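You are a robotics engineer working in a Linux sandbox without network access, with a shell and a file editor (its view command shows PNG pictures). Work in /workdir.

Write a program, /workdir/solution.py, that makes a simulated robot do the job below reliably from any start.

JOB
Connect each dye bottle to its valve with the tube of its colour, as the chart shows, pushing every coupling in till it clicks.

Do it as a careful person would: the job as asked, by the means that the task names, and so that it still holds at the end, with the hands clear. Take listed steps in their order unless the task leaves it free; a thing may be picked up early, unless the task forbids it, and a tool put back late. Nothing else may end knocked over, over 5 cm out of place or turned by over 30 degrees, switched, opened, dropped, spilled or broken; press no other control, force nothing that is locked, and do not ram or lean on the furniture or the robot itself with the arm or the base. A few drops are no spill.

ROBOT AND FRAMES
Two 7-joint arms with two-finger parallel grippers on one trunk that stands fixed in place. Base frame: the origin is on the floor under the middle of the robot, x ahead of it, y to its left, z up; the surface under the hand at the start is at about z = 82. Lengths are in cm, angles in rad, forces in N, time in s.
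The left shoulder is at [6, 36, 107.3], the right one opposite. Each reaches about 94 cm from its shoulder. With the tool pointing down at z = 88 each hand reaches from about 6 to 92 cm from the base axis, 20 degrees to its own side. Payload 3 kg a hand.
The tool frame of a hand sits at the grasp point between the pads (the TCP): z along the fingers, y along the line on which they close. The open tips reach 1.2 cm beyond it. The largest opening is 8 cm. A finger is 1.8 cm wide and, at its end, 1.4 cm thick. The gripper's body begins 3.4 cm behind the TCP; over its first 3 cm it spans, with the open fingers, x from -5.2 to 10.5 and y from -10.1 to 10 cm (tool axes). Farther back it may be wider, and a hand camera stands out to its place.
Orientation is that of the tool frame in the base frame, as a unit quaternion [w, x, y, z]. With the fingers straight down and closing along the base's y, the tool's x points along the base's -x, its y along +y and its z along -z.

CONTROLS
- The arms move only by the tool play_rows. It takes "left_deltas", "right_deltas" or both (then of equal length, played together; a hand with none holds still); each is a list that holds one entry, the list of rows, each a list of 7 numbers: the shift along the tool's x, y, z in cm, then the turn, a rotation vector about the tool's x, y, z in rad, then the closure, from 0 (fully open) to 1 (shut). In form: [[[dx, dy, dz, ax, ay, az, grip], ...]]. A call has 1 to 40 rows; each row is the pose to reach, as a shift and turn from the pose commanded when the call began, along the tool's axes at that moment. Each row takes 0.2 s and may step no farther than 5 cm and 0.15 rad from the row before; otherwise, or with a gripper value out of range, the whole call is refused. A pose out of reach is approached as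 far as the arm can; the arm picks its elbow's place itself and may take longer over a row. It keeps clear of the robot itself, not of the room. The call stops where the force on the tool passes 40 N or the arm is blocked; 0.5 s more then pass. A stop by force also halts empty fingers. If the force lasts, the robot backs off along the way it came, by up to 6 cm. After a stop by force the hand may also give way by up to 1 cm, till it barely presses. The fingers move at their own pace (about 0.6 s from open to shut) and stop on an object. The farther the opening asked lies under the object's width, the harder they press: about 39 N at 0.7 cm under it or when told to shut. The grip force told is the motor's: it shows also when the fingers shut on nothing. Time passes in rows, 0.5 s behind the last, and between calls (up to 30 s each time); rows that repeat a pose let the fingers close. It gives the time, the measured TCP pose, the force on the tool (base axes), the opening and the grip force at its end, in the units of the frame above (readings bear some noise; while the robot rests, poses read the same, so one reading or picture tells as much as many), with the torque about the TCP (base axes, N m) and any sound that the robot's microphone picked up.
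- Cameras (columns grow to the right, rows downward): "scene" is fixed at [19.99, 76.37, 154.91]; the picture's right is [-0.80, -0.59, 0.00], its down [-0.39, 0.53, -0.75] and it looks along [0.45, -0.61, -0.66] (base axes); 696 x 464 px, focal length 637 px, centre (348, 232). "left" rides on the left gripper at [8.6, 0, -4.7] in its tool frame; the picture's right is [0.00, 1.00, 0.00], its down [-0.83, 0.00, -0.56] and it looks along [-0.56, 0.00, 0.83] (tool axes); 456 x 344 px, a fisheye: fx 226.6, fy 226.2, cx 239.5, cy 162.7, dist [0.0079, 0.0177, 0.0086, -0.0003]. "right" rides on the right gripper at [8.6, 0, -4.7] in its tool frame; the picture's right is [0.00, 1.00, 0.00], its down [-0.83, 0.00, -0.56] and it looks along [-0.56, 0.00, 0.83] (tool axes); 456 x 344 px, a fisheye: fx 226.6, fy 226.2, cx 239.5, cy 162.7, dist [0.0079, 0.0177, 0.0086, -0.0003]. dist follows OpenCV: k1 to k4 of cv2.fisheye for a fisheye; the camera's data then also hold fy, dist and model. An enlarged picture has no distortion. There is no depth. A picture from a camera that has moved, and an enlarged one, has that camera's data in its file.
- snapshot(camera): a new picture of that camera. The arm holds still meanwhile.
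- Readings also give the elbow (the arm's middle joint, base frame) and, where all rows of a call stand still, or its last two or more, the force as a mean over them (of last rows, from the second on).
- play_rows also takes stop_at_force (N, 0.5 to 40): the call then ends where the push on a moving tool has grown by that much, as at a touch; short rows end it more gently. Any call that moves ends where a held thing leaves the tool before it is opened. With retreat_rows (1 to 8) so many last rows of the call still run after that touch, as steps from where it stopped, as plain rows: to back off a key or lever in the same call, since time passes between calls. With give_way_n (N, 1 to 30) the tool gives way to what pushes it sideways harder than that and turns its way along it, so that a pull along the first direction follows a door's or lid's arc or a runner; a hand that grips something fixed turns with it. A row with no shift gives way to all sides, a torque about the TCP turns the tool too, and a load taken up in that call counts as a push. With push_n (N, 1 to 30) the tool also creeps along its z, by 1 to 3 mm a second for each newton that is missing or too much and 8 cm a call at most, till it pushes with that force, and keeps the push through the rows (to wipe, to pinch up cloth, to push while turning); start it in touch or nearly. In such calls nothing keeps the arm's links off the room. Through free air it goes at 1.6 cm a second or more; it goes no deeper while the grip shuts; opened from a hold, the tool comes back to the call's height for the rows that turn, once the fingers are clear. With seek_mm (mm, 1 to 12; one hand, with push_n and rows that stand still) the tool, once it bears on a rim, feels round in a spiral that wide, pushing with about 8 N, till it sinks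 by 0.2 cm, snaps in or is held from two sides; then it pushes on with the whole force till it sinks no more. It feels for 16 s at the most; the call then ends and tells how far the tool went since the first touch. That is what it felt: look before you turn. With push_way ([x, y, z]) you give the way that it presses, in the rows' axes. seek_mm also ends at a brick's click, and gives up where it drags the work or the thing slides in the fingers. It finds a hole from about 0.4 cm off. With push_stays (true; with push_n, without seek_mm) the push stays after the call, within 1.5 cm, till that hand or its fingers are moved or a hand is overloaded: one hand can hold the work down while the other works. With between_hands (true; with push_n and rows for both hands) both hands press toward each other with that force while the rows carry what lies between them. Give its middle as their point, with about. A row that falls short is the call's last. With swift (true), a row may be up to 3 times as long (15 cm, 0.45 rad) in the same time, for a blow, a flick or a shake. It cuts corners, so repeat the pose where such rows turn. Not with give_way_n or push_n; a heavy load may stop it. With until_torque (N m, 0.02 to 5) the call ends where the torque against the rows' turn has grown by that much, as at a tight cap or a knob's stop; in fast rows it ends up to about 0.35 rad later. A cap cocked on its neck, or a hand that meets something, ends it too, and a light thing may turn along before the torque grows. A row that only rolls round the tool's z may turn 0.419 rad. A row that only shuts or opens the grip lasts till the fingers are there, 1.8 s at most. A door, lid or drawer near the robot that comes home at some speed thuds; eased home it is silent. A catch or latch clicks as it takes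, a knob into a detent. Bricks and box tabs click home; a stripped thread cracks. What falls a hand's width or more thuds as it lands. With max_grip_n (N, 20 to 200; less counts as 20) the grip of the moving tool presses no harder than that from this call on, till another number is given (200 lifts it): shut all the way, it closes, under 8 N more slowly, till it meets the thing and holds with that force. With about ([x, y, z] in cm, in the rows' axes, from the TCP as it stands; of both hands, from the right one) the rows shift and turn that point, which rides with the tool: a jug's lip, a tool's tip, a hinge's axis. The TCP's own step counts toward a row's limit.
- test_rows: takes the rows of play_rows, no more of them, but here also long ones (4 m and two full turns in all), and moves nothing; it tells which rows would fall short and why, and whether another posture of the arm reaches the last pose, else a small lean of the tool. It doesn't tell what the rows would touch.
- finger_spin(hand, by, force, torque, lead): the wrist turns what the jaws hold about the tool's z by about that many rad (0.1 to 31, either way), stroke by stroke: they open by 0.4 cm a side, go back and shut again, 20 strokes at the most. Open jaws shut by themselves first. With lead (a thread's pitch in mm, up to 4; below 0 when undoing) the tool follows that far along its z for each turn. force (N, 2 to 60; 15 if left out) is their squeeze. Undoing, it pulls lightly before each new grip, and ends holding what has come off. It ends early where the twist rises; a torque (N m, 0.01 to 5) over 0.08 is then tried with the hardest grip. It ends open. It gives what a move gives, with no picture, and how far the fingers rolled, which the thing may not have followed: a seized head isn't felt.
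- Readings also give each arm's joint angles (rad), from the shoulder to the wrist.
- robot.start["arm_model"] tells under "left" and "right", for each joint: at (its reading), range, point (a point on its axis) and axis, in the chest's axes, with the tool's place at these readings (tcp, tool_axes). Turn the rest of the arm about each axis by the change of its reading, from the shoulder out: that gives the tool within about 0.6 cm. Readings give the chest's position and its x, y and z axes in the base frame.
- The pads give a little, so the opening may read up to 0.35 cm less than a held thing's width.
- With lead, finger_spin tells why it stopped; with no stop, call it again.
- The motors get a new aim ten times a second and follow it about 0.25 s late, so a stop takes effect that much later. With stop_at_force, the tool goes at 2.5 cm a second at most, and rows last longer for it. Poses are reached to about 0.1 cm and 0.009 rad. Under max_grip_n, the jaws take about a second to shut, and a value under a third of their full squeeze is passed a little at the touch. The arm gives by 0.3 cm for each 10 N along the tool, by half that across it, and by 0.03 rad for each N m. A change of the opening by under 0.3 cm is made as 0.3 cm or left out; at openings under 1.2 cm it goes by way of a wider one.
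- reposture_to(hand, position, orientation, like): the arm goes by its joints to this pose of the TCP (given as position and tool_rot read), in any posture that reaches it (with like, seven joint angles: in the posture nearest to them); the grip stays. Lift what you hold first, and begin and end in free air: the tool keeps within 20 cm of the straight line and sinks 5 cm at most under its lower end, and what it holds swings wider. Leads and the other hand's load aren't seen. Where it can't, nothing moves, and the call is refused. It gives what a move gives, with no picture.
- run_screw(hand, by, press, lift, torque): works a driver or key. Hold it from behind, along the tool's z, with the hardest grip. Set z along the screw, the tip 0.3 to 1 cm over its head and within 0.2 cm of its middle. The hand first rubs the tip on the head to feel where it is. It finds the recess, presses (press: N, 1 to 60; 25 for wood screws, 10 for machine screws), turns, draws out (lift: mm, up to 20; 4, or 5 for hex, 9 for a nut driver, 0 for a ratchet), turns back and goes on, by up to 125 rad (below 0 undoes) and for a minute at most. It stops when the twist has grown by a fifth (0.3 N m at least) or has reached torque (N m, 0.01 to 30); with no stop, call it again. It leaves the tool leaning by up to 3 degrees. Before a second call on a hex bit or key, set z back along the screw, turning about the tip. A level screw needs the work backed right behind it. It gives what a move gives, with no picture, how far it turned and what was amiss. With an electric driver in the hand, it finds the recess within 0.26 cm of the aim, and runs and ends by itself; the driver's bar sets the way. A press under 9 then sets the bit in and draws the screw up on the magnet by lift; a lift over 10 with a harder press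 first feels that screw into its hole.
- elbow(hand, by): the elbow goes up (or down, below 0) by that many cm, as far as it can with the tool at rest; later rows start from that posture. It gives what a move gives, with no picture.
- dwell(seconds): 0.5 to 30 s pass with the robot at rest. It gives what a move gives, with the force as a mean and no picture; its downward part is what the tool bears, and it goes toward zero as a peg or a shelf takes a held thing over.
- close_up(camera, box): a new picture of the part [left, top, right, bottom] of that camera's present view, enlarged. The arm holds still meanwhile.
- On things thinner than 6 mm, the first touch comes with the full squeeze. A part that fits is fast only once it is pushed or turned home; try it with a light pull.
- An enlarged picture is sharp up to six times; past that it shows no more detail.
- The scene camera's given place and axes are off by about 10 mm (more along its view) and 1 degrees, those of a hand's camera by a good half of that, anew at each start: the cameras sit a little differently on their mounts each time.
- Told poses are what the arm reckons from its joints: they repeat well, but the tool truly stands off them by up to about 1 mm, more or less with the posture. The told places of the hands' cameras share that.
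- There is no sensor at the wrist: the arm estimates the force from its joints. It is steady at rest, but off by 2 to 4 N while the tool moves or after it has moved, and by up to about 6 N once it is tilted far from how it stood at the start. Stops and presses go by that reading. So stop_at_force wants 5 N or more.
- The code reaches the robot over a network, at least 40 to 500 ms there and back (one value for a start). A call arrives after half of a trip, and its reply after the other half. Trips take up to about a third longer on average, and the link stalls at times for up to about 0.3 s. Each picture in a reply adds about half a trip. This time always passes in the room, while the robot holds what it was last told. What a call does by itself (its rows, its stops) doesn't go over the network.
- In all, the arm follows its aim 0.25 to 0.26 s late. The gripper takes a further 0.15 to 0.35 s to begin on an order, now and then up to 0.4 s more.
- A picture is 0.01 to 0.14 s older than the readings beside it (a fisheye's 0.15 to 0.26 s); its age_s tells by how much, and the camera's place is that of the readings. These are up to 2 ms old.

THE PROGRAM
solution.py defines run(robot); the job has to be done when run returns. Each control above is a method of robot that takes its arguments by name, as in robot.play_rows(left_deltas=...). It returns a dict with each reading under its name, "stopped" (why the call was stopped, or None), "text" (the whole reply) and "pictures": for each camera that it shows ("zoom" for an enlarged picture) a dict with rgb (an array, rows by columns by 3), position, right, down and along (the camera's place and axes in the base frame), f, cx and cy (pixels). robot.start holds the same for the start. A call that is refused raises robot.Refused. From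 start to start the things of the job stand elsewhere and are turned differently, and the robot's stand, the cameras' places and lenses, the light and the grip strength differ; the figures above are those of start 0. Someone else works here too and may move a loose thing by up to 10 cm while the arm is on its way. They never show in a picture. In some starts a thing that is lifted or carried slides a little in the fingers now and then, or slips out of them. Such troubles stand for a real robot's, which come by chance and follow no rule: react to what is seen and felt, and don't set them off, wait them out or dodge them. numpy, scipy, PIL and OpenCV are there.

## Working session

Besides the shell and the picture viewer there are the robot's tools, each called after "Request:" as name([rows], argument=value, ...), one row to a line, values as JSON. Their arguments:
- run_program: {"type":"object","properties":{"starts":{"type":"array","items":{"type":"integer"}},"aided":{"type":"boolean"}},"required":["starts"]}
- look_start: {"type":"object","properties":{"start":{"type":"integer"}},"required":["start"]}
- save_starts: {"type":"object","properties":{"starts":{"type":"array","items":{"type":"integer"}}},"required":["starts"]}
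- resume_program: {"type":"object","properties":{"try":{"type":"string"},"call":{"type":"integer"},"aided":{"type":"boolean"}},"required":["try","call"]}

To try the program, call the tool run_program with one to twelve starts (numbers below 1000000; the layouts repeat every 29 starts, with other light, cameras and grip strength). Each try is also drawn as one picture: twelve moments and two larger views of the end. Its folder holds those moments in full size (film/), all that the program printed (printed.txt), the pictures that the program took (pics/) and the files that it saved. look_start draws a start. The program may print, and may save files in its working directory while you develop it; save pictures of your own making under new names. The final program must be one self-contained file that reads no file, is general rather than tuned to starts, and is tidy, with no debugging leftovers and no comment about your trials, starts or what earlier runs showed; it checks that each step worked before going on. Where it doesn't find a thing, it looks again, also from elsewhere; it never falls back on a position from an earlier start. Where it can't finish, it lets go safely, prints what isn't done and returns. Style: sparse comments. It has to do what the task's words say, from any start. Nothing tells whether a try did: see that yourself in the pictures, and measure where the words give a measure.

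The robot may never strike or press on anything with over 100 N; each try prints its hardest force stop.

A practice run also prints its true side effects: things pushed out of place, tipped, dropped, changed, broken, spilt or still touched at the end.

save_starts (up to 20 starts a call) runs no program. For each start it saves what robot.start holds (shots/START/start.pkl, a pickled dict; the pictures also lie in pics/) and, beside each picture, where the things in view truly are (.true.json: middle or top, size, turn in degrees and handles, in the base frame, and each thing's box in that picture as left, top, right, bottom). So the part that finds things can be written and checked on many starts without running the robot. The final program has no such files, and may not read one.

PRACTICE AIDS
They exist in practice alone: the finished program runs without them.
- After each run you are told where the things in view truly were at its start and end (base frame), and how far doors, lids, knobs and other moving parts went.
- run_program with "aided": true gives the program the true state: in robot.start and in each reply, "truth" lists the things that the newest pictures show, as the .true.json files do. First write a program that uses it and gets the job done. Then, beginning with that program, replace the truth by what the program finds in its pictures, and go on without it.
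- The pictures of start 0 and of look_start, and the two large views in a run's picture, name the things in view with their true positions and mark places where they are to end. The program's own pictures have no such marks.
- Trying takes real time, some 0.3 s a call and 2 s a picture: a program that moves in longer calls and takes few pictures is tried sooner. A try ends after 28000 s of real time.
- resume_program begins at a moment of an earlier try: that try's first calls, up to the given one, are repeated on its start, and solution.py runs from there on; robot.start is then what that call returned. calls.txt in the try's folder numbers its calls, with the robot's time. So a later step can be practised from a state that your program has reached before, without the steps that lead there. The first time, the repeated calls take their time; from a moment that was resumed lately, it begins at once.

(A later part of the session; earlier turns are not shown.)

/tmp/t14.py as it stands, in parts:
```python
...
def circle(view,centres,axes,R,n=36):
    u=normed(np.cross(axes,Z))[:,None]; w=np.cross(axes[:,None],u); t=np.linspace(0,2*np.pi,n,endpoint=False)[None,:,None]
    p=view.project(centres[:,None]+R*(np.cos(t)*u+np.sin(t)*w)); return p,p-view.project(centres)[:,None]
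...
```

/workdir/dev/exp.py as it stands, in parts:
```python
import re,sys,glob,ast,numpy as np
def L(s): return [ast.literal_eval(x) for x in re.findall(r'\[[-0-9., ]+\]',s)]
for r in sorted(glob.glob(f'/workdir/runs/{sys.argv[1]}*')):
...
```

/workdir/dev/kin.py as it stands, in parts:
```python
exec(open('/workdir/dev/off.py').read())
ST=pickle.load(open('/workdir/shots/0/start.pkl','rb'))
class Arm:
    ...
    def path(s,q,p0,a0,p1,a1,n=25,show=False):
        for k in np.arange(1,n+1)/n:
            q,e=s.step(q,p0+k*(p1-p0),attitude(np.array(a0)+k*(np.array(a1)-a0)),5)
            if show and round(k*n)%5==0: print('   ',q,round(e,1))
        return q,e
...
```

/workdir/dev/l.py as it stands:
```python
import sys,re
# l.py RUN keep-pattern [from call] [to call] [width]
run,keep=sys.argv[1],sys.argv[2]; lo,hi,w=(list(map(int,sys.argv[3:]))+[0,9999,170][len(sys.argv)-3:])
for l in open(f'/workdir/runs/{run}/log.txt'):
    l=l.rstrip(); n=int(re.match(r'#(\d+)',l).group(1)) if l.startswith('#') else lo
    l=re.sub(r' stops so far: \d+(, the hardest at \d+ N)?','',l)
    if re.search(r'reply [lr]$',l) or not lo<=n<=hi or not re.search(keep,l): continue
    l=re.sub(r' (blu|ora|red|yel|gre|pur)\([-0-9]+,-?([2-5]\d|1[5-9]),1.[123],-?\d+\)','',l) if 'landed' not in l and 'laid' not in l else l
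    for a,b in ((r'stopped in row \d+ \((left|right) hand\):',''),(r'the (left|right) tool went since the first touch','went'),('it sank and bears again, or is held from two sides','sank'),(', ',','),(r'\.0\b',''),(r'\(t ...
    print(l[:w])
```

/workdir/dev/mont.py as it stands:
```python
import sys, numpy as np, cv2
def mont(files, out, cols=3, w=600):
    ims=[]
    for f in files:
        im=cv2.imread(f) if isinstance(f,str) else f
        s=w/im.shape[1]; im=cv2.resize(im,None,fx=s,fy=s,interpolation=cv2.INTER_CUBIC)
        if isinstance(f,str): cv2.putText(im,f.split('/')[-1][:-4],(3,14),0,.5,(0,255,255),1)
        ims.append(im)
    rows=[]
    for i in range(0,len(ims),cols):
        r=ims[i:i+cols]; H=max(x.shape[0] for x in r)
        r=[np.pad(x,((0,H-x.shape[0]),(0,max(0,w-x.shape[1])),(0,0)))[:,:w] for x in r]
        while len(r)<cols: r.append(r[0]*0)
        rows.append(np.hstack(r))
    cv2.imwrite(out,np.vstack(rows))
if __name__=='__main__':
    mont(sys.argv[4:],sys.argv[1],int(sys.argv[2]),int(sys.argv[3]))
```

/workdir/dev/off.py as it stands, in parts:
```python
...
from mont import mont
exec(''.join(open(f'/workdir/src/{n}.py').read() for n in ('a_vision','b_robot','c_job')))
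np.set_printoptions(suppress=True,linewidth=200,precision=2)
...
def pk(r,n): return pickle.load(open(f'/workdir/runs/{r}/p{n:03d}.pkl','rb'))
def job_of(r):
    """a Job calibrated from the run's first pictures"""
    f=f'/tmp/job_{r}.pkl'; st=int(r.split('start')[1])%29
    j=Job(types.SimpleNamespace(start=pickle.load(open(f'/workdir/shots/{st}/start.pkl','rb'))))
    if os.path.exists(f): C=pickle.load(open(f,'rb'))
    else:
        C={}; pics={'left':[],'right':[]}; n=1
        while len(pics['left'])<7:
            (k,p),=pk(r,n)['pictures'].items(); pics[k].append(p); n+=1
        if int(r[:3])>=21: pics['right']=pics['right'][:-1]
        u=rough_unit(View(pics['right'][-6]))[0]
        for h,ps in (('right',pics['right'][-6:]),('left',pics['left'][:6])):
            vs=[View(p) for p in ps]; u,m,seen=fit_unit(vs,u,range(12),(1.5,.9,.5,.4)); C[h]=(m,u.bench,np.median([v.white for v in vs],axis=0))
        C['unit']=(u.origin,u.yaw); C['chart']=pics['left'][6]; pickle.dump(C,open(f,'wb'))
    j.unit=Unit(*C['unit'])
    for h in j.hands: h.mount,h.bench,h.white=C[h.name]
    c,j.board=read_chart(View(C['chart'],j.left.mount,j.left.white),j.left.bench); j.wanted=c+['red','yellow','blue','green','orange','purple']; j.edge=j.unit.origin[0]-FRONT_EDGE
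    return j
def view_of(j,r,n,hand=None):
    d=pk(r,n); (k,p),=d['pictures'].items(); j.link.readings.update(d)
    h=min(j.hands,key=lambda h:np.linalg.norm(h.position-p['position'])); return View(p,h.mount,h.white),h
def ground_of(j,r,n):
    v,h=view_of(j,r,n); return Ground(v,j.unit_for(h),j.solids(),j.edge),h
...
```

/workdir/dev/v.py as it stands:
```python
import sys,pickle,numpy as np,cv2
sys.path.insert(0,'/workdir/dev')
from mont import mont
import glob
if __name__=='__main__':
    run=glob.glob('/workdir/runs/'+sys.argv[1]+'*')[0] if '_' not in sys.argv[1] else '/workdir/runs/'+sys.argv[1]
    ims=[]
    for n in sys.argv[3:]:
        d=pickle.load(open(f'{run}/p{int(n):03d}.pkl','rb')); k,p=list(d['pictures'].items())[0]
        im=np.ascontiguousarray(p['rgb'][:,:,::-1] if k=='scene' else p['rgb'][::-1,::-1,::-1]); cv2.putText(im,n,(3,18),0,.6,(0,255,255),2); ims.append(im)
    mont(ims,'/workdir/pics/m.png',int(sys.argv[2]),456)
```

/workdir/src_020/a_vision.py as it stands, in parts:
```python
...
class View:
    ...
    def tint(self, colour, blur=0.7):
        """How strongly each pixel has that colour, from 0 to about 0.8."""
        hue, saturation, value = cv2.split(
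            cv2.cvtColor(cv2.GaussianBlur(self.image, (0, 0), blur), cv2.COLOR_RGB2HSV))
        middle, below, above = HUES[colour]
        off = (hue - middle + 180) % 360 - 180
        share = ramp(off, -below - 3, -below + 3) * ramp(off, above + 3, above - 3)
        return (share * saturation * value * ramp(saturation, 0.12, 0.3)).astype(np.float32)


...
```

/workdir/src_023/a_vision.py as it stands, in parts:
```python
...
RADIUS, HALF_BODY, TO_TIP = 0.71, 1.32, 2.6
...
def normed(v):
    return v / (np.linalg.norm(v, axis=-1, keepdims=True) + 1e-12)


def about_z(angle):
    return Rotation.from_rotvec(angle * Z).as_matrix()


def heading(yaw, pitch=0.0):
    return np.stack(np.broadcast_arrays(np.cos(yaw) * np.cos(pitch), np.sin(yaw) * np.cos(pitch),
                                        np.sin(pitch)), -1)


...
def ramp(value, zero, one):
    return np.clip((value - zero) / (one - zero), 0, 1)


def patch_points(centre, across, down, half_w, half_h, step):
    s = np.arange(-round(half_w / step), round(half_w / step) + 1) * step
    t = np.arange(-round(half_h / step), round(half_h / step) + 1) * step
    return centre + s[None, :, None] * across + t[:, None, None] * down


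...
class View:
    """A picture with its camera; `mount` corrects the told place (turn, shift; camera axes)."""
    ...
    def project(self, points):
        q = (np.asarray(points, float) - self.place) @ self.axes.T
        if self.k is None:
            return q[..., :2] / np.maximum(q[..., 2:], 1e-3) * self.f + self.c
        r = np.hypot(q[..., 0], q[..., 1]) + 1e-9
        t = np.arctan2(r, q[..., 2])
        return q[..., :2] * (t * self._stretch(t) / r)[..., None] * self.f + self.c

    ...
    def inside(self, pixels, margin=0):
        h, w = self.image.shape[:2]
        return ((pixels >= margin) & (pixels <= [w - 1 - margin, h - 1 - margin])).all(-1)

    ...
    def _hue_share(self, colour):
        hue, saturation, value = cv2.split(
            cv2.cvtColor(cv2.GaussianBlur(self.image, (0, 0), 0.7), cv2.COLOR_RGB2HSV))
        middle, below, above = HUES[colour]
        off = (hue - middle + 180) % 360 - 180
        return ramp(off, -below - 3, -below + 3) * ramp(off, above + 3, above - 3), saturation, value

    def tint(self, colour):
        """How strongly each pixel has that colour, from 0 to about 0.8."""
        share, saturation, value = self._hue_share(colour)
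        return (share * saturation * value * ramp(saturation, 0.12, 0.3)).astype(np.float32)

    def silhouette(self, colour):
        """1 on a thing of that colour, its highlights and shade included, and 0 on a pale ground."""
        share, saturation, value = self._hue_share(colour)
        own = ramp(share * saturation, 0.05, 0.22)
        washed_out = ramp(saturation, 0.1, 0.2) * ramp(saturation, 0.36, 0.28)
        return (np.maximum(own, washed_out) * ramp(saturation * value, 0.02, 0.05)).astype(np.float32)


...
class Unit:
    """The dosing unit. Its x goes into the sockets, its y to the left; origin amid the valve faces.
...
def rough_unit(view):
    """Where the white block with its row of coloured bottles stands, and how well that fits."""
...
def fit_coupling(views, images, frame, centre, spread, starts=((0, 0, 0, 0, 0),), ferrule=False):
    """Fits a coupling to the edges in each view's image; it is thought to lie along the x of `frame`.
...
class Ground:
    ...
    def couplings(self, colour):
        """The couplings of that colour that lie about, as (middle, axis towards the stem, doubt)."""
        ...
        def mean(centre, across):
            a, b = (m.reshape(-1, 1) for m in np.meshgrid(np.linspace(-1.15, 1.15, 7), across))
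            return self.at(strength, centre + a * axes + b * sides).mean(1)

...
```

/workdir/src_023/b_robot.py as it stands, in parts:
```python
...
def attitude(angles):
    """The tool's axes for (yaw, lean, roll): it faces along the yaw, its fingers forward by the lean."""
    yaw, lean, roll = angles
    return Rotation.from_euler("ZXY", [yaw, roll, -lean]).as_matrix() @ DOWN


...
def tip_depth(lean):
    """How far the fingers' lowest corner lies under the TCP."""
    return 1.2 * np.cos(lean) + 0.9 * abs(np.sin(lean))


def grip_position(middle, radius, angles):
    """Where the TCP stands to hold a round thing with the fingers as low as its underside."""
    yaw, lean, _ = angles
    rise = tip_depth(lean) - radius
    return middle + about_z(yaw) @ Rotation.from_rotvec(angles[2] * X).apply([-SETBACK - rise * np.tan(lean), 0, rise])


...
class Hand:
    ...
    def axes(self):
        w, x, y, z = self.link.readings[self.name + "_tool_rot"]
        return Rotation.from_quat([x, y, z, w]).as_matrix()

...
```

View /workdir/pics/m.png

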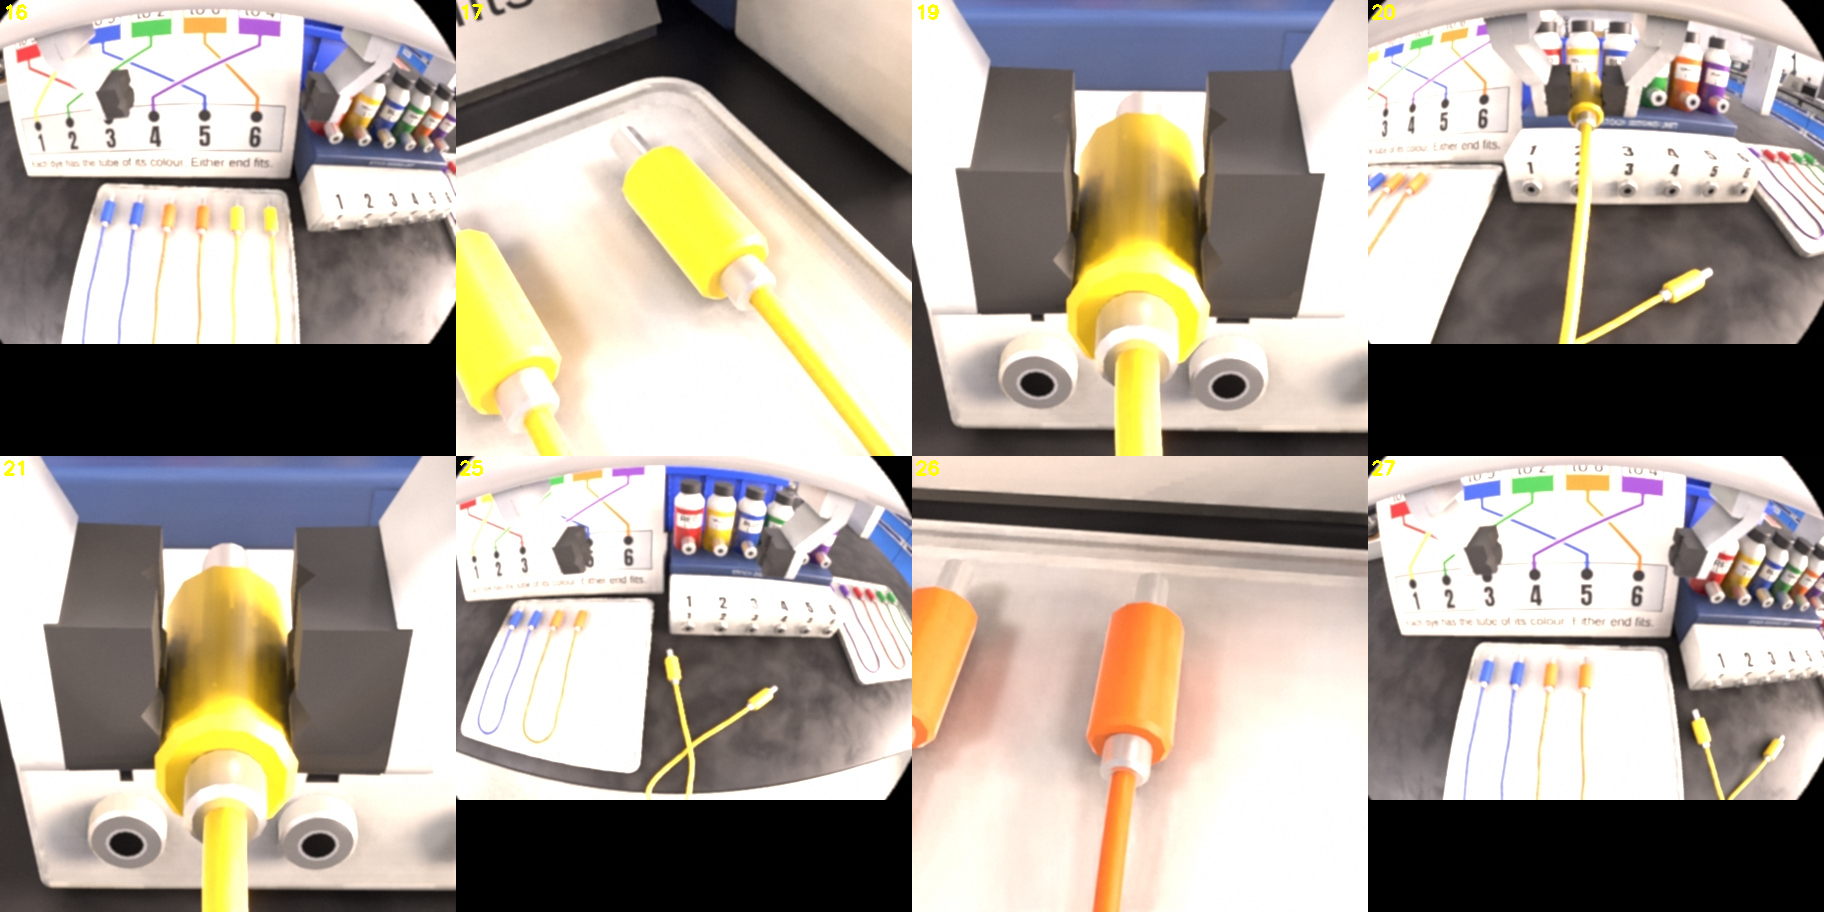

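```bash
cd /workdir && cat > /tmp/t32.py <<'EOF'
exec(open('/workdir/dev/off.py').read())
for r,ns in (('023_start33',(16,25,27,29)),('023_start29',(16,)),('023_start55',(16,))):
  j=job_of(r); print(r,j.left.white)
  for n in ns:
    v,h=view_of(j,r,n); d=pk(r,n); raw=list(d['pictures'].values())[0]['rgb']
    for t in d['truth']:
        if t['name'] in('orange coupling','yellow coupling','red coupling'):
            ax=heading(np.radians(t['yaw']+90)); c=np.array(t['centre'])-0.33*ax
            pts=patch_points(c,ax,np.cross(Z,ax),0.9,0.4,0.2); px=np.round(v.project(pts)).astype(int).reshape(-1,2)
            if not v.inside(px).all(): continue
            hsv=cv2.cvtColor(v.image,cv2.COLOR_RGB2HSV)[px[:,1],px[:,0]]
            print(n,t['name'][:3],np.median(raw[px[:,1],px[:,0]],0),'hue',np.percentile(hsv[:,0],[10,50,90]).round(),'sat',np.percentile(hsv[:,1],[10,50,90]))
EOF
python /tmp/t32.py; python dev/l.py 023_start33 "seen|near|gauge|touch|ADV" 0 9999 170 | head -40
```

```text
023_start33 [232.5 214.5 207. ]
16 yel [253. 234. 222.] hue [ 50. 111. 141.] sat [0.01 0.02 0.04]
16 yel [205. 190. 183.] hue [ 46. 166. 186.] sat [0.01 0.02 0.03]
16 ora [255. 250. 238.] hue [ 71. 165. 177.] sat [0.03 0.06 0.08]
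16 ora [255. 242. 227.] hue [ 36. 133. 159.] sat [0.02 0.04 0.06]
25 red [122. 112. 110.] hue [257. 279. 297.] sat [0.01 0.02 0.03]
25 red [123. 113. 110.] hue [223. 275. 318.] sat [0.01 0.02 0.03]
25 yel [103.  92.  88.] hue [ 11. 342. 358.] sat [0.03 0.03 0.04]
25 yel [80. 71. 67.] hue [ 7. 15. 24.] sat [0.05 0.07 0.08]
25 ora [195. 177. 168.] hue [ 23.  46. 142.] sat [0.01 0.03 0.12]
25 ora [219. 203. 189.] hue [ 27.  67. 171.] sat [0.02 0.07 0.17]
27 yel [174. 158. 151.] hue [11. 18. 31.] sat [0.02 0.03 0.04]
27 yel [91. 81. 78.] hue [  3.   4. 343.] sat [0.03 0.04 0.05]
27 ora [255. 255. 250.] hue [155. 192. 199.] sat [0.04 0.1  0.11]
27 ora [255. 255. 255.] hue [188. 199. 199.] sat [0.09 0.11 0.11]
29 red [98. 90. 88.] hue [252. 279. 308.] sat [0.01 0.02 0.03]
29 red [107.  98.  96.] hue [265. 287. 313.] sat [0.01 0.02 0.02]
29 yel [86. 76. 73.] hue [  6.  18. 347.] sat [0.03 0.04 0.06]
29 yel [67. 58. 54.] hue [13. 23. 27.] sat [0.07 0.09 0.13]
29 ora [199. 179. 165.] hue [26. 39. 91.] sat [0.02 0.03 0.13]
29 ora [176. 161. 152.] hue [27. 34. 46.] sat [0.02 0.04 0.15]
023_start29 [213.  222.  221.5]
16 yel [251. 234.  78.] hue [49. 51. 52.] sat [0.69 0.7  0.72]
16 yel [243. 221.  63.] hue [49. 50. 51.] sat [0.73 0.75 0.76]
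16 ora [246. 139.  62.] hue [21. 24. 25.] sat [0.73 0.75 0.76]
16 ora [245. 140.  61.] hue [23. 24. 25.] sat [0.75 0.76 0.77]
023_start55 [230.  227.5 216.5]
16 red [117.  41.  42.] hue [356. 356. 357.] sat [0.61 0.64 0.67]
16 red [134.  44.  47.] hue [356. 357. 357.] sat [0.64 0.67 0.69]
16 yel [234. 215.  80.] hue [48. 53. 56.] sat [0.52 0.63 0.77]
16 yel [234. 209.  72.] hue [49. 52. 57.] sat [0.55 0.67 0.8 ]
16 ora [224. 118.  51.] hue [23. 23. 24.] sat [0.74 0.76 0.79]
16 ora [232. 135.  65.] hue [23. 24. 25.] sat [0.66 0.71 0.76]
#38 p16 t67 seen yellow [66.57,4.63,83.02] [.98,-.19,-.01] [2.34,17.63,-1.67] 0 True [.74,.74] TRUE ([66.5,4.6,83.2],-2,0)
#38 p16 t67 seen yellow [66.7,8.79,82.88] [1,-.07,-.03] [2.46,21.79,-1.81] 0 True [1.14,1.14] TRUE ([66.6,8.6,83.2],-2,0)
#38 p16 t67 seen yellow [66.85,16.55,82.75] [1,-.03,-.04] [2.59,29.55,-1.94] 0 False [2.56,2.56] TRUE ([66.6,8.6,83.2],-2,0)
#38 p16 t67 seen yellow [66.68,12.42,82.79] [.99,-.09,-.06] [2.43,25.42,-1.89] .52 False [3.29,3.29] TRUE ([66.6,8.6,83.2],-2,0)
#38 p16 t67 ADVANCE yellow 0 left 0 2.24 TRUE ([66.6,8.6,83.2],-2,0) ([66.5,4.6,83.2],-2,0)
#41 p17 t72 near yellow [66.52,4.63,83.25] [.96,-.18,-.21] .85 TRUE ([66.5,4.6,83.2],-2,0)
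#44 p17 t79 touch left 0 1.22 [-.81,.1,0] 3.72 True [.06,-.06,.39] [-.222,.866,.792,1.724,-.771,.791,.098]
#56 p19 t107 gauge yellow [57.47,-4.67,93.08] [.99,0,-.11] .9 [.19,.03,-.54] [.98,0,.2] 1.29 TRUE ([58.2,-4.7,92.5],0,1)
#66 p19 t136 reply l went: [.32,.01,-.02] sank
#78 p21 t160 gauge yellow [57.62,-4.62,93.08] [1,0,-.09] .9 [.24,.04,-.55] [.97,.01,.23] 1.29 TRUE ([58.3,-4.6,92.6],0,0)
#88 p21 t189 reply l went: [.57,.2,.07] sank
#100 p23 t213 gauge yellow [57.65,-4.67,93] [1,-.01,-.04] .77 [.37,.03,-.57] [.96,0,.27] 1.29 TRUE ([58.2,-4.7,92.6],-1,-1)
#110 p23 t244 reply l went: [.35,.05,-.01] sank
#132 p25 t292 seen yellow [67.16,16.77,82.97] [.98,.16,-.09] [2.77,29.91,-1.71] 0 False [3.23,3.23] TRUE ([59.8,-.7,82.7],10,0)
#132 p25 t292 seen yellow [67.04,12.72,82.94] [1,.07,-.07] [2.67,25.86,-1.74] 0 False [1.43,1.43] TRUE ([59.8,-.7,82.7],10,0)
#132 p25 t292 seen yellow [59.58,-.28,82.83] [.98,.16,-.07] [-4.74,12.84,-1.85] 1.11 True [1.31,1.31] TRUE ([59.8,-.7,82.7],10,0)
#132 p25 t292 seen yellow [49.86,-2.46,83.04] [.93,-.37,.01] [-14.45,10.62,-1.65] 1.09 True [.05,.05] TRUE ([59.8,-.7,82.7],10,0)
#132 p25 t292 ADVANCE yellow 0 left 0 1.43 TRUE ([55.6,-11.4,82.7],-59,0) ([59.8,-.7,82.7],10,0)
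#135 p26 t298 near yellow [67.08,12.7,82.9] [1,-.02,-.06] .45 TRUE ([59.8,-.7,82.7],10,0)
#141 p27 t310 seen yellow [59.55,-.22,82.97] [.99,.1,-.02] [-4.77,12.9,-1.71] 0 True [1.02,1.02] TRUE ([59.8,-.7,82.7],10,0)
#141 p27 t310 seen yellow [55.98,-10.81,82.81] [.45,-.89,-.11] [-8.31,2.3,-1.87] 0 True [.36,.36] TRUE ([55.6,-11.4,82.7],-59,0)
#141 p27 t310 seen yellow [67,16.57,82.84] [1,-.03,-.04] [2.61,29.72,-1.84] 0 False [2.04,2.04] TRUE ([59.8,-.7,82.7],10,0)
#141 p27 t310 seen yellow [66.91,12.39,82.88] [1,.07,-.05] [2.54,25.53,-1.8] 1.09 False [2.49,2.49] TRUE ([59.8,-.7,82.7],10,0)
#141 p27 t310 ADVANCE yellow 0 left 0 1.86 TRUE ([55.6,-11.4,82.7],-59,0) ([59.8,-.7,82.7],10,0)
#144 p28 t316 near yellow [55.91,-11.31,82.21] [.52,-.85,.02] .45 TRUE ([55.6,-11.4,82.7],-59,0)
#150 p29 t329 seen yellow [67.1,12.91,82.92] [.97,.2,-.15] [2.73,26.05,-1.77] 0 False [6.56,6.56] TRUE ([59.8,-.7,82.7],10,0)
#150 p29 t329 seen yellow [49.95,-2.68,83.02] [.9,-.44,-.01] [-14.36,10.41,-1.67] .72 True [.17,.17] TRUE ([59.8,-.7,82.7],10,0)
#150 p29 t329 seen yellow [59.79,-.16,82.85] [.99,.14,-.04] [-4.53,12.96,-1.84] 1.79 True [2.47,2.47] TRUE ([59.8,-.7,82.7],10,0)
#150 p29 t329 seen yellow [55.92,-1.45,82.88] [.97,.22,-.05] [-8.39,11.66,-1.8] 3.5 True [0,0] TRUE ([59.8,-.7,82.7],10,0)
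#150 p29 t329 ADVANCE yellow 0 left 0 2.39 TRUE ([55.6,-11.4,82.7],-59,0) ([59.8,-.7,82.7],10,0)
#153 p30 t334 near yellow [49.77,-2.44,82.42] [.93,-.34,-.12] .18 TRUE ([59.8,-.7,82.7],10,0)
#159 p31 t346 seen yellow [59.46,-.3,82.91] [.98,.17,-.03] [-4.86,12.82,-1.78] 1.05 True [1.31,1.31] TRUE ([59.8,-.7,82.7],10,0)
#159 p31 t346 seen yellow [49.98,-2.6,83.03] [.87,-.5,.02] [-14.34,10.48,-1.66] 2.22 True [.15,.15] TRUE ([59.8,-.7,82.7],10,0)
#159 p31 t346 seen yellow [56.02,-1.38,82.74] [.98,.18,-.04] [-8.3,11.72,-1.95] 4 True [0,0] TRUE ([59.8,-.7,82.7],10,0)
#159 p31 t346 ADVANCE yellow 0 left 0 3.85 TRUE ([55.6,-11.4,82.7],-59,0) ([59.8,-.7,82.7],10,0)
#162 p32 t352 near yellow [59.7,-.11,82.8] [.93,.04,-.37] .35 TRUE ([59.8,-.7,82.7],10,0)
#168 p33 t364 seen yellow [59.62,-.25,82.78] [.99,.14,-.04] [-4.7,12.87,-1.9] 1.1 True [1.38,1.38] TRUE ([59.8,-.7,82.7],10,0)
#168 p33 t364 seen yellow [50.07,-2.36,83.01] [.94,-.33,.05] [-14.25,10.73,-1.67] 1.18 False [.14,.14] TRUE ([59.8,-.7,82.7],10,0)
#168 p33 t364 ADVANCE yellow 0 left 0 3.82 TRUE ([55.6,-11.4,82.7],-59,0) ([59.8,-.7,82.7],10,0)
#171 p34 t370 near yellow [50.12,-2.32,82.63] [.95,-.3,.05] .18 TRUE ([59.8,-.7,82.7],10,0)
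```

```bash
cd /workdir && cat > /tmp/t33.py <<'EOF'
exec(open('/workdir/dev/off.py').read())
r='023_start33'
for n in range(1,18):
    d=pk(r,n); (k,p),=d['pictures'].items(); print(n,k,np.round(p['position']),end='; ')
j=job_of(r); print(j.unit.origin,j.left.mount,j.right.mount)
EOF
python /tmp/t33.py; grep scene runs/023_start33/log.txt; ls -la /tmp/job_*33*
```

```text
1 right [ 48. -13. 100.]; 2 right [ 55. -13. 107.]; 3 right [50. -1. 98.]; 4 right [ 50. -13.  93.]; 5 right [ 50. -24.  97.]; 6 right [ 49. -13.  98.]; 7 right [ 55. -41. 107.]; 8 left [ 46. -13. 100.]; 9 left [ 53. -13. 107.]; 10 left [49. -2. 98.]; 11 left [ 48. -13.  93.]; 12 left [ 49. -25.  98.]; 13 left [ 47. -13.  99.]; 14 left [ 51.  20. 107.]; 15 left [ 56.  15. 107.]; 16 left [ 55.  11. 107.]; 17 zoom [58. 10. 93.]; [ 68.73 -15.29  79.32] [-0.1  -0.    0.    1.12  0.54  0.56] [-0.04  0.   -0.03 -0.19  0.34  0.68]
#36 p15 t64 scene [64.19, -13.0, 84.69] 82.09 81.97
-rw-r--r-- 1 agent agent 471673 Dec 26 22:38 /tmp/job_023_start33.pkl
```

```bash
cd /workdir && python - <<'EOF'
p='/workdir/dev/off.py'; s=open(p).read()
s=s.replace("        u=rough_unit(View(pics['right'][-6]))[0]\n","""        o=ast.literal_eval(re.search(r'scene (\\[.*?\\])',open(f'/workdir/runs/{r}/log.txt').read()).group(1))
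        u=Unit(o,min((rough_unit(View(p))[0] for p in pics['right']+pics['left'][:2]),key=lambda u:np.linalg.norm(u.origin-o)).yaw)
""")
open(p,'w').write(s)
EOF
rm /tmp/job_*; python /tmp/t32.py | head -20
```

```text
023_start33 [232.5 214.5 207. ]
16 red [191.  64.  68.] hue [356. 357. 357.] sat [0.59 0.64 0.65]
16 yel [255. 255.  95.] hue [66. 68. 73.] sat [0.36 0.61 0.66]
16 yel [255. 254.  76.] hue [64. 67. 68.] sat [0.54 0.69 0.72]
16 ora [255. 213. 114.] hue [38. 49. 62.] sat [0.37 0.5  0.61]
16 ora [255. 192.  91.] hue [34. 42. 51.] sat [0.45 0.6  0.67]
25 red [206.  73.  79.] hue [356. 356. 357.] sat [0.54 0.63 0.65]
25 red [204.  71.  72.] hue [358. 358. 359.] sat [0.54 0.62 0.65]
25 yel [255. 254. 179.] hue [ 67.  77. 182.] sat [0.08 0.27 0.6 ]
25 yel [255. 255. 120.] hue [67. 69. 75.] sat [0.31 0.51 0.65]
25 ora [255. 219. 116.] hue [42. 51. 54.] sat [0.46 0.48 0.55]
25 ora [255. 216. 115.] hue [44. 50. 55.] sat [0.42 0.49 0.55]
27 yel [255. 253. 123.] hue [ 56.  68. 131.] sat [0.08 0.5  0.69]
27 yel [255. 255. 103.] hue [67. 68. 72.] sat [0.39 0.58 0.65]
27 ora [255. 209.  98.] hue [38. 49. 63.] sat [0.41 0.57 0.63]
27 ora [255. 206.  98.] hue [36. 47. 61.] sat [0.39 0.57 0.66]
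29 red [196.  72.  76.] hue [356. 357. 357.] sat [0.49 0.59 0.64]
29 red [204.  73.  74.] hue [357. 358. 358.] sat [0.54 0.63 0.65]
29 yel [255. 255. 175.] hue [68. 76. 83.] sat [0.2  0.29 0.56]
29 yel [255. 255. 142.] hue [68. 71. 73.] sat [0.37 0.42 0.6 ]
```

```bash
cd /workdir && python dev/v.py 023_start33 4 28 32 29 30
```

```text
(no output)
```

View /workdir/pics/m.png

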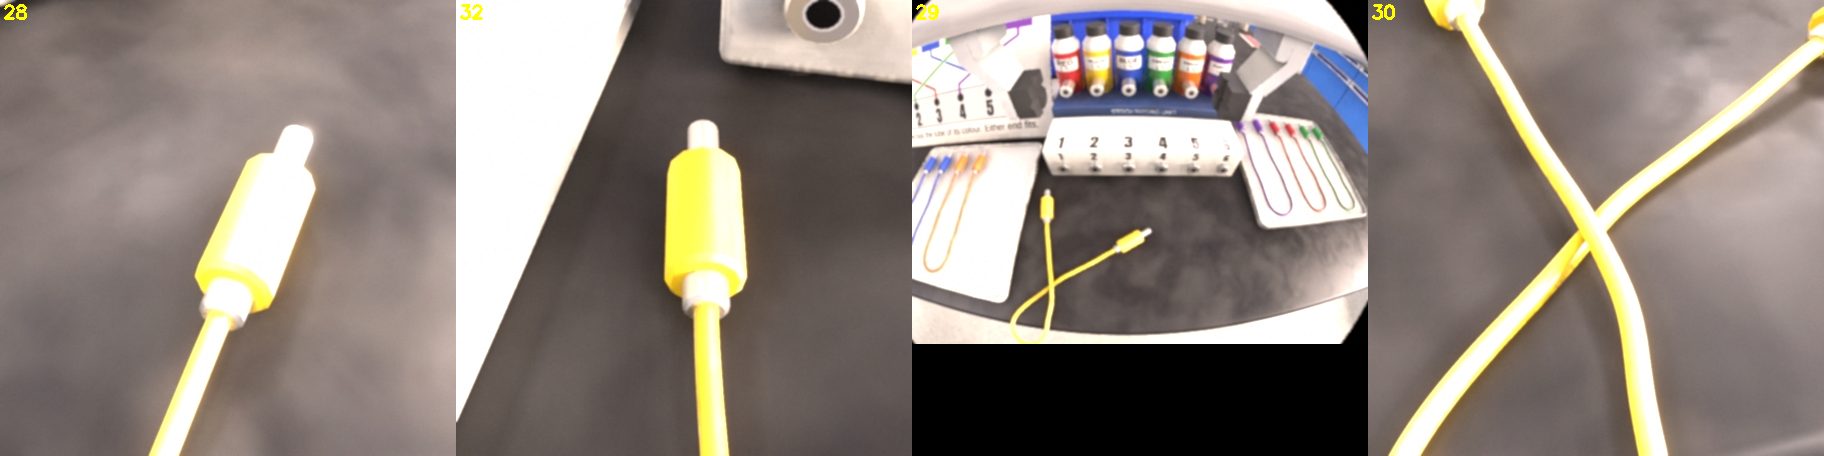

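```bash
cd /workdir && cat > /tmp/t34.py <<'EOF'
exec(open('/workdir/dev/off.py').read())
def L(s): return [ast.literal_eval(x) for x in re.findall(r'\[[-0-9., ]+\]',s)]
for r in sorted(glob.glob('/workdir/runs/023*')):
    r=r.split('/')[-1]; out=[]; first=False
    for l in open(f'/workdir/runs/{r}/log.txt'):
        m=re.match(r'#(\d+) p(\d+) t(\d+) (\S+) ?(.*)',l)
        if not m: continue
        n,p,t,tag,rest=m.groups(); v=L(rest)
        if tag=='scene': bench=dict(zip(('left','right'),map(float,rest.split()[-2:])))
        if tag=='near': nz=v[0][2]
        if tag=='touch': hand=rest.split()[0]; lean=v[0][1]; dz=v[1][2]; first=True; stopped='True' in rest
        if tag=='gauge' and first:
            first=False
            tr=re.search(r'TRUE \((\[.*?\]), (\S+), (\S+)\)',rest)
            if not tr: continue
            d=pk(r,int(p)); P=np.array(d[hand+'_position']); c=np.array(ast.literal_eval(tr.group(1))); pit=np.radians(float(tr.group(3))); ax=heading(np.radians(float(tr.group(2))),-pit)
            mid=c-0.33*ax; up=np.cross(ax,np.cross(Z,ax)); up=normed(up)
            exp=-(tip_depth(lean)-RADIUS)-0.05
            floor=nz+dz-RADIUS-82
            out.append(f"{hand[0]} {rest[:3]} fl{floor:5.2f}{'' if stopped else '!'} true{(mid-P)@up-exp:5.2f} gau{(np.array(v[0])-P)@up-exp:5.2f} ex{(np.array(v[0])-mid)@ax:5.2f} ep{np.degrees(np.arcsin(v[1][2])+pit):3.0f}".replace('0.','.'))
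    print(r,{k:round(b-82,2) for k,b in bench.items()})
    for i in range(0,len(out),3): print('  ',' | '.join(out[i:i+3]))
EOF
python /tmp/t34.py
```

```text
023_start29 {'left': 0.16, 'right': -0.02}
   l yel fl .54! true-.01 gau .21 ex-.10 ep  1 | l yel fl .11! true-.01 gau .24 ex-.19 ep  1 | r gre fl .51 true .01 gau .08 ex-.07 ep  0
   r gre fl .00 true .07 gau .17 ex-.05 ep  0 | r red fl .50 true-.15 gau-.07 ex-.00 ep  1 | l red fl .13! true-.10 gau .17 ex-.07 ep  1
   l red fl .05! true-.15 gau .13 ex-.19 ep -0 | l blu fl 1.13 true-.65 gau-.30 ex-.18 ep -0 | l blu fl .04! true .01 gau .31 ex-.21 ep  1
   l ora fl .55! true-.22 gau .06 ex-.12 ep  2 | r ora fl .02 true-.05 gau .03 ex-.11 ep -0
023_start31 {'left': 0.06, 'right': -0.17}
   l yel fl .52 true .03 gau .12 ex-.09 ep  0 | l yel fl .01! true-.03 gau .09 ex-.05 ep  1 | r gre fl .54 true-.07 gau-.18 ex-.13 ep  0
   r gre fl .06 true-.06 gau-.16 ex-.16 ep  0 | r red fl .53 true-.06 gau-.12 ex-.11 ep  0
023_start33 {'left': 0.09, 'right': -0.03}
   l yel fl .93 true-.52 gau .04 ex-.41 ep -5
023_start34 {'left': 0.02, 'right': -0.07}
   l yel fl .56 true .06 gau .12 ex-.15 ep  0 | l yel fl .05! true-.08 gau .03 ex-.10 ep -1 | l yel fl .04! true-.04 gau .09 ex-.19 ep  0
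   r gre fl .54 true .00 gau-.01 ex-.12 ep -0 | r gre fl .04 true-.04 gau-.02 ex-.01 ep -0
023_start42 {'left': 0.1, 'right': -0.01}
   l yel fl .56! true-.04 gau .14 ex-.06 ep  1 | l yel fl .07 true .05 gau .19 ex-.17 ep  1 | l yel fl .07! true .04 gau .19 ex-.25 ep -0
   r gre fl .62 true-.01 gau-.07 ex-.22 ep -1 | r gre fl .09 true-.02 gau-.05 ex-.20 ep -0 | r gre fl .10! true-.01 gau .00 ex-.13 ep -0
   l red fl .58 true-.10 gau .12 ex-.09 ep  0 | l red fl .05! true-.06 gau .09 ex-.05 ep  1
023_start47 {'left': -0.01, 'right': -0.05}
   l yel fl .53! true .04 gau .11 ex-.10 ep  1 | l yel fl .04! true-.06 gau-.05 ex-.17 ep  1
023_start49 {'left': -0.09, 'right': -0.04}
   l yel fl .56 true .09 gau-.05 ex-.15 ep  1 | l yel fl .05! true .18 gau .10 ex-.15 ep -0 | r gre fl .48 true .11 gau .13 ex-.27 ep  1
   r gre fl-.01 true .17 gau .14 ex-.30 ep -0 | r red fl .48! true .14 gau .13 ex-.25 ep  1 | l red fl .06 true .10 gau .02 ex-.28 ep  1
   l blu fl 1.06 true-.53 gau-.60 ex-.12 ep  1
023_start50 {'left': 0.03, 'right': 0.0}
   l yel fl .59 true-.05 gau .18 ex-.17 ep  1 | l yel fl .08 true .02 gau .18 ex-.18 ep  1 | l yel fl .09! true-.06 gau .15 ex-.16 ep  0
   r gre fl .54 true .04 gau .13 ex-.13 ep  0 | r gre fl .04 true-.03 gau .10 ex-.07 ep  0 | r red fl .55 true .03 gau .11 ex-.13 ep  1
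   l red fl .10 true .00 gau .20 ex-.24 ep -0 | l blu fl 1.13 true-.54 gau-.34 ex-.15 ep  1 | l blu fl .12! true-.00 gau .19 ex-.20 ep -0
   l ora fl .57! true-.07 gau .16 ex-.18 ep  0 | r ora fl .02 true .03 gau .08 ex-.15 ep -0
023_start53 {'left': 0.16, 'right': 0.03}
   l yel fl .56! true .03 gau .25 ex-.18 ep  1 | l yel fl .11! true-.02 gau .23 ex-.11 ep  0 | r gre fl .54 true .01 gau .09 ex-.29 ep -0
   r gre fl .02 true .01 gau .06 ex-.30 ep -0 | r red fl .52 true .05 gau .15 ex-.24 ep  1 | l red fl .02! true .01 gau .22 ex-.12 ep -1
   l blu fl 1.13 true-.55 gau-.33 ex-.04 ep  1 | r blu fl .03 true .02 gau .08 ex-.21 ep  0 | r ora fl .52! true .08 gau .10 ex-.23 ep  1
   r ora fl .01 true .03 gau .11 ex-.17 ep  0
023_start55 {'left': 0.07, 'right': 0.0}
   l yel fl .51 true .06 gau .13 ex-.11 ep  1 | l yel fl .02! true .00 gau .12 ex-.08 ep -0 | r gre fl .53 true-.02 gau .09 ex-.24 ep -0
   r gre fl .03 true .02 gau-.05 ex-.33 ep -7 | r red fl .54! true .01 gau .07 ex-.16 ep -0 | r red fl .12 true .05 gau .13 ex-.20 ep  0
   l blu fl 1.08 true-.52 gau-.43 ex-.04 ep  2 | r blu fl .01! true .22 gau .27 ex-.20 ep  0 | r blu fl .03 true .03 gau .06 ex-.02 ep -0
   r ora fl .51! true .01 gau .07 ex-.10 ep  1 | r ora fl .36 true-.30 gau-.27 ex-.02 ep  1
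```

```bash
cd /workdir && cat > dev/sub.py <<'EOF'
def sub(path, old, new, n=1):
    p='/workdir/src/'+path+'.py'; s=open(p).read()
    assert s.count(old)==n,(s.count(old),old)
    open(p,'w').write(s.replace(old,new))
EOF
python - <<'EOF'
import sys; sys.path.insert(0,'/workdir/dev')
from sub import sub
sub('a_vision','''        self.image = (picture["rgb"] / self.white).astype(np.float32)
''','''        self.image = (picture["rgb"] / self.white).astype(np.float32)
        self.hsv = colours_of(picture["rgb"], self.white)
''')
sub('a_vision','''        hue, saturation, value = cv2.split(
            cv2.cvtColor(cv2.GaussianBlur(self.image, (0, 0), 0.7), cv2.COLOR_RGB2HSV))
        middle''','''        hue, saturation, value = self.hsv
        middle''')
sub('a_vision','''class View:''','''def colours_of(rgb, white):
    """Hue, saturation and value; in an overexposed picture orange would turn yellow, and yellow white."""
    raw = cv2.GaussianBlur(rgb.astype(np.float32), (0, 0), 0.7)
    hue, saturation, value = cv2.split(cv2.cvtColor(np.minimum(raw, 255 * white / white.max()) / white,
                                                    cv2.COLOR_RGB2HSV))
    red, green, blue = cv2.split(raw)
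    warmth = 1 - blue / white[2] * white[1] / (green + 1)
    burnt = (red > 250) & (warmth > 0)
    if (rgb.min(2) > 250).mean() > 0.06:
        hue = np.where(burnt & (green < 240) & (hue < 90) & (warmth < 0.6), np.minimum(hue, 27), hue)
    pale = burnt & (green > 250)
    return np.where(pale, 55, hue), np.where(pale, np.clip(3 * warmth - 0.1, saturation, 0.7), saturation), value


class View:''')
EOF
cat > /tmp/t35.py <<'EOF'
exec(open('/workdir/dev/off.py').read())
r='023_start33'; j=job_of(r); ims=[]
for n in (16,25,27,28,32,17,19,26):
    v,h=view_of(j,r,n); raw=list(pk(r,n)['pictures'].values())[0]['rgb']; print(n,(raw.min(2)>250).mean())
    y=v.silhouette('yellow') if n==19 else v.tint('yellow')
    im=np.dstack([np.zeros_like(y),y,np.maximum(y,v.tint('orange'))]); ims.append(np.ascontiguousarray((np.clip(im*1.3+0.15*v.image.mean(2,keepdims=True),0,1)*255).astype(np.uint8)[::-1,::-1]))
mont(ims,'/workdir/pics/m.png',4,400)
EOF
python /tmp/t35.py
```

```text
16 0.3029949510403917
25 0.34947470420236637
27 0.39256935944512444
28 0.050246229609110495
32 0.1852541166512773
17 0.19157817790089257
19 0.1795119652200677
26 0.13746537396121883
```

View /workdir/pics/m.png

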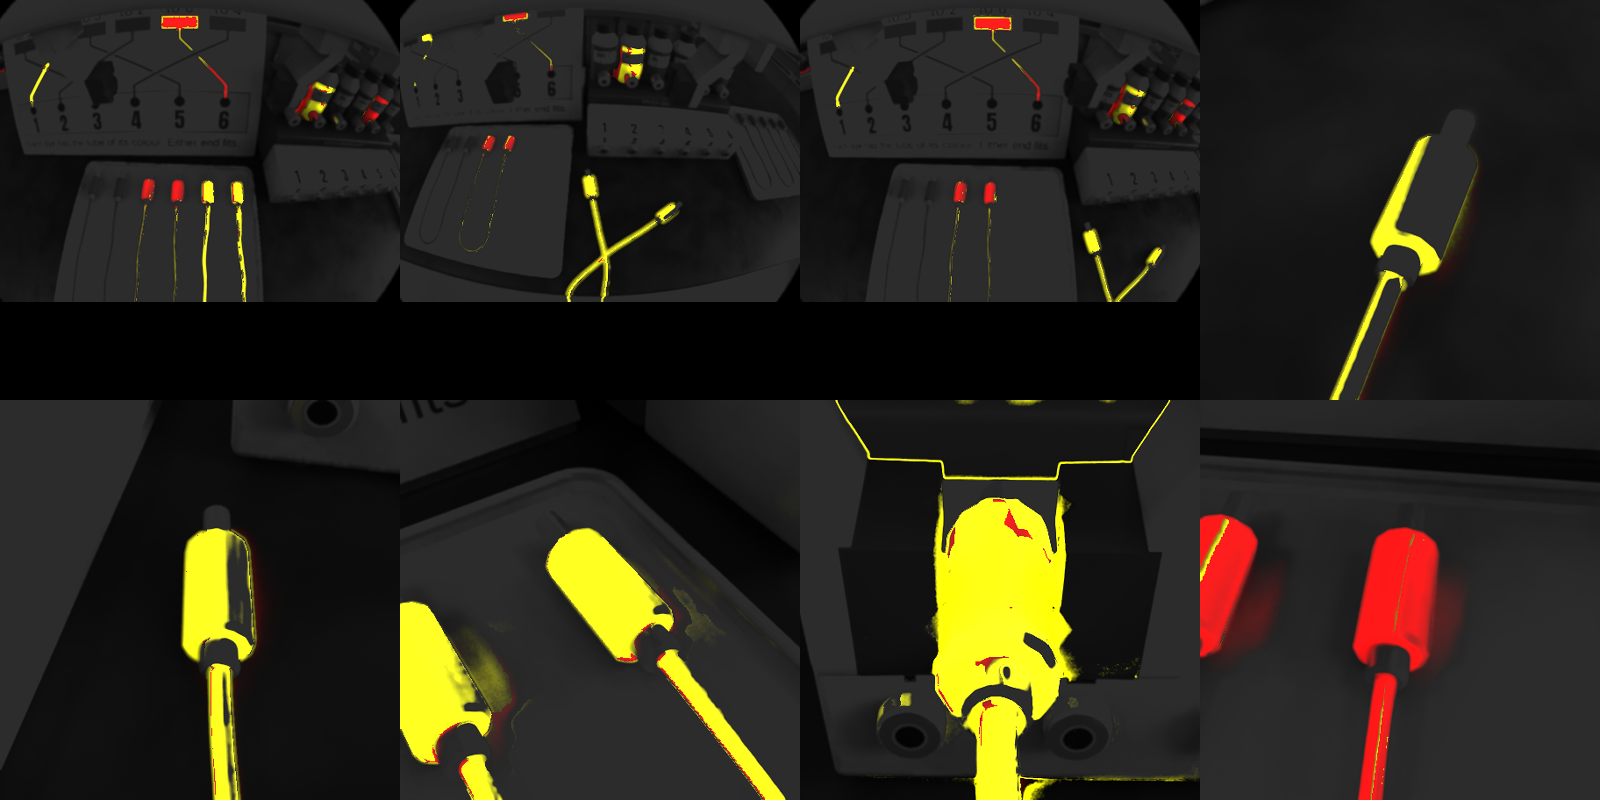

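```bash
cd /workdir && python - <<'EOF'
import sys; sys.path.insert(0,'/workdir/dev')
from sub import sub
s=open('/workdir/src/a_vision.py').read()
old=s[s.index('def colours_of'):s.index('class View:')]
sub('a_vision',old,'''def colours_of(rgb, white):
    """Hue, saturation, value, and where orange or yellow is burnt too pale to tell which it is."""
    raw = cv2.GaussianBlur(rgb.astype(np.float32), (0, 0), 0.7)
    hue, saturation, value = cv2.split(cv2.cvtColor(np.minimum(raw, 255 * white / white.max()) / white,
                                                    cv2.COLOR_RGB2HSV))
    red, green, blue = cv2.split(raw)
    warmth = 1 - blue / white[2] * white[1] / (green + 1)
    burnt = (red > 250) & (warmth > 0.05) & ((rgb.min(2) > 250).mean() > 0.03)
    hue = np.where(burnt & (green < 240) & (warmth < 0.6), np.minimum(hue, 27), hue)
    pale = burnt & (green >= 240) & (warmth < 0.3)
    return hue, np.where(pale, np.clip(3 * warmth - 0.1, saturation, 0.6), saturation), value, pale


''')
sub('a_vision','''        hue, saturation, value = self.hsv
''','''        hue, saturation, value, pale = self.colours
''')
sub('a_vision','self.hsv = colours_of','self.colours = colours_of')
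sub('a_vision','''        return ramp(off, -below - 3, -below + 3) * ramp(off, above + 3, above - 3), saturation, value
''','''        share = ramp(off, -below - 3, -below + 3) * ramp(off, above + 3, above - 3)
        return np.where(pale, colour in ("orange", "yellow"), share), saturation, value
''')
EOF
cat > /tmp/t36.py <<'EOF'
exec(open('/workdir/dev/off.py').read())
r='023_start33'; j=job_of(r); ims=[]
def tru(d,colour,p):
    t=min((t for t in d['truth'] if t['name']==colour+' coupling'),key=lambda t:np.linalg.norm(t['centre']-p)); ax=heading(np.radians(t['yaw']+90),-np.radians(90-t.get('tilt',90))); return np.array(t['centre'])-.33*ax,ax
for n in (15,16,25,27,29):
    g,h=ground_of(j,r,n)
    for c in ('yellow','orange'):
        print(n,c,[(np.round(m-tru(pk(r,n),c,m)[0],1).tolist(),round(float(a@tru(pk(r,n),c,m)[1]),2),round(float(d),1)) for m,a,d in g.couplings(c)])
for a,b in ((16,17),(27,28),(31,32),(25,26)):
    g,h=ground_of(j,r,a); v,h=view_of(j,r,b)
    for c in ('yellow','orange'):
      for m,ax,d in g.couplings(c):
        if np.linalg.norm(v.project(m)-228)>90: continue
        vs=[g.view,v]; M,A,sh=fit_coupling(vs,[x.tint(c) for x in vs],about_z(np.arctan2(ax[1],ax[0])),m,[0.4,0.3,0.25,0.12,0.035]); T,TA=tru(pk(r,b),c,M)
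        print('near',b,c,M-T,A-TA,round(sh,2))
for n in (19,21,23):
    v,h=view_of(j,r,n)
    for level,drop,sp in ((0.31,0,[0.5,0.06,0.25,0.04,0.15]),(0.1,0.43,[0.5,0.06,0.25,0.04,0.15]),(0.1,0.43,[0.3,0.06,0.08,0.04,0.08])):
        lv=(0,level,0); frame=h.axes@attitude(lv).T; m=h.position-frame@grip_position((0.05+drop)*Z,RADIUS,lv)
        M,A,sh=fit_coupling([v],[v.silhouette('yellow')],frame,m,sp,ferrule=True,starts=[(0,0,0,0,0),(0,0,-0.3,0,0.15),(0,0,0.5,0,-0.2)]); T,TA=tru(pk(r,n),'yellow',M)
        print('gauge',n,M-T,A-TA,round(sh,2))
    im=np.ascontiguousarray((np.dstack([v.silhouette('yellow')]*3)*120+np.clip(v.image[...,::-1],0,1)*130).astype(np.uint8))
    for mm,aa,col in ((M,A,(0,0,255)),(T+[-.15,0,.15],TA,(255,0,0))):
        for sh in (outlines,ferrule_outlines):
            for p in sh(v,mm[None],aa[None])[0][0]: cv2.circle(im,tuple(np.round(p).astype(int).tolist()),1,col,-1)
    ims.append(np.ascontiguousarray(im[::-1,::-1]))
mont(ims,'/workdir/pics/m.png',3,456)
EOF
python /tmp/t36.py
```

```text
15 yellow [([0.1, -0.4, -0.2], 1.0, 0.0), ([0.4, -0.4, -0.2], 1.0, 0.0)]
15 orange [([0.3, 0.0, -0.1], 1.0, 0.0), ([0.3, -0.0, -0.1], 1.0, 0.0)]
16 yellow [([0.3, -0.3, -0.2], 1.0, 0.0), ([0.4, -0.3, -0.2], 1.0, 0.0)]
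16 orange [([0.3, 0.0, -0.1], 1.0, 0.0), ([0.3, 0.1, -0.1], 1.0, 0.0)]
25 yellow [([-0.0, 0.4, 0.3], 1.0, 0.4), ([0.5, 0.1, 0.2], 1.0, 1.2), ([-9.6, -1.7, 0.3], 0.85, 1.1)]
25 orange [([0.2, -0.1, -0.2], 0.99, 0.0), ([0.5, 0.2, -0.1], 1.0, 0.0)]
27 yellow [([-0.1, 0.3, 0.5], 1.0, 0.2), ([0.4, 0.3, 0.3], 1.0, 0.0)]
27 orange [([0.3, 0.1, -0.1], 1.0, 0.0), ([0.3, -0.0, -0.1], 1.0, 0.0)]
29 yellow [([0.1, -0.4, 0.4], 1.0, 1.3), ([0.2, 0.0, 0.5], 0.99, 0.2), ([-9.6, -1.9, 0.4], 0.81, 1.2), ([-3.5, -0.7, 0.2], 1.0, 3.5)]
29 orange [([0.2, 0.0, -0.0], 1.0, 0.0), ([0.4, 0.2, -0.1], 1.0, 0.0)]
near 17 yellow [ 0.34 -0.21 -0.21] [-0.    0.05  0.06] 0.94
near 28 yellow [ 0.33 -0.09 -0.16] [0.02 0.01 0.  ] 0.51
near 32 yellow [ 0.2   0.36 -0.03] [-0.04  0.14  0.02] 0.38
near 26 orange [0.2  0.14 0.06] [-0.   -0.02  0.  ] 0.88
gauge 19 [-0.28  0.03  0.5 ] [-0.   -0.01 -0.05] 0.81
gauge 19 [-0.01  0.04  0.28] [ 0.   -0.    0.02] 0.7
gauge 19 [-0.06  0.04  0.31] [0.   0.   0.02] 0.74
gauge 21 [-0.36 -0.03  0.55] [-0.01  0.   -0.12] 0.86
gauge 21 [ 0.   -0.02  0.21] [-0.   -0.    0.02] 0.72
gauge 21 [-0.02 -0.01  0.22] [-0.    0.    0.01] 0.76
gauge 23 [0.02 0.03 0.22] [-0.    0.01  0.01] 0.74
gauge 23 [0.02 0.03 0.22] [-0.    0.01  0.01] 0.69
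gauge 23 [0.05 0.03 0.2 ] [-0.    0.01  0.02] 0.69
```

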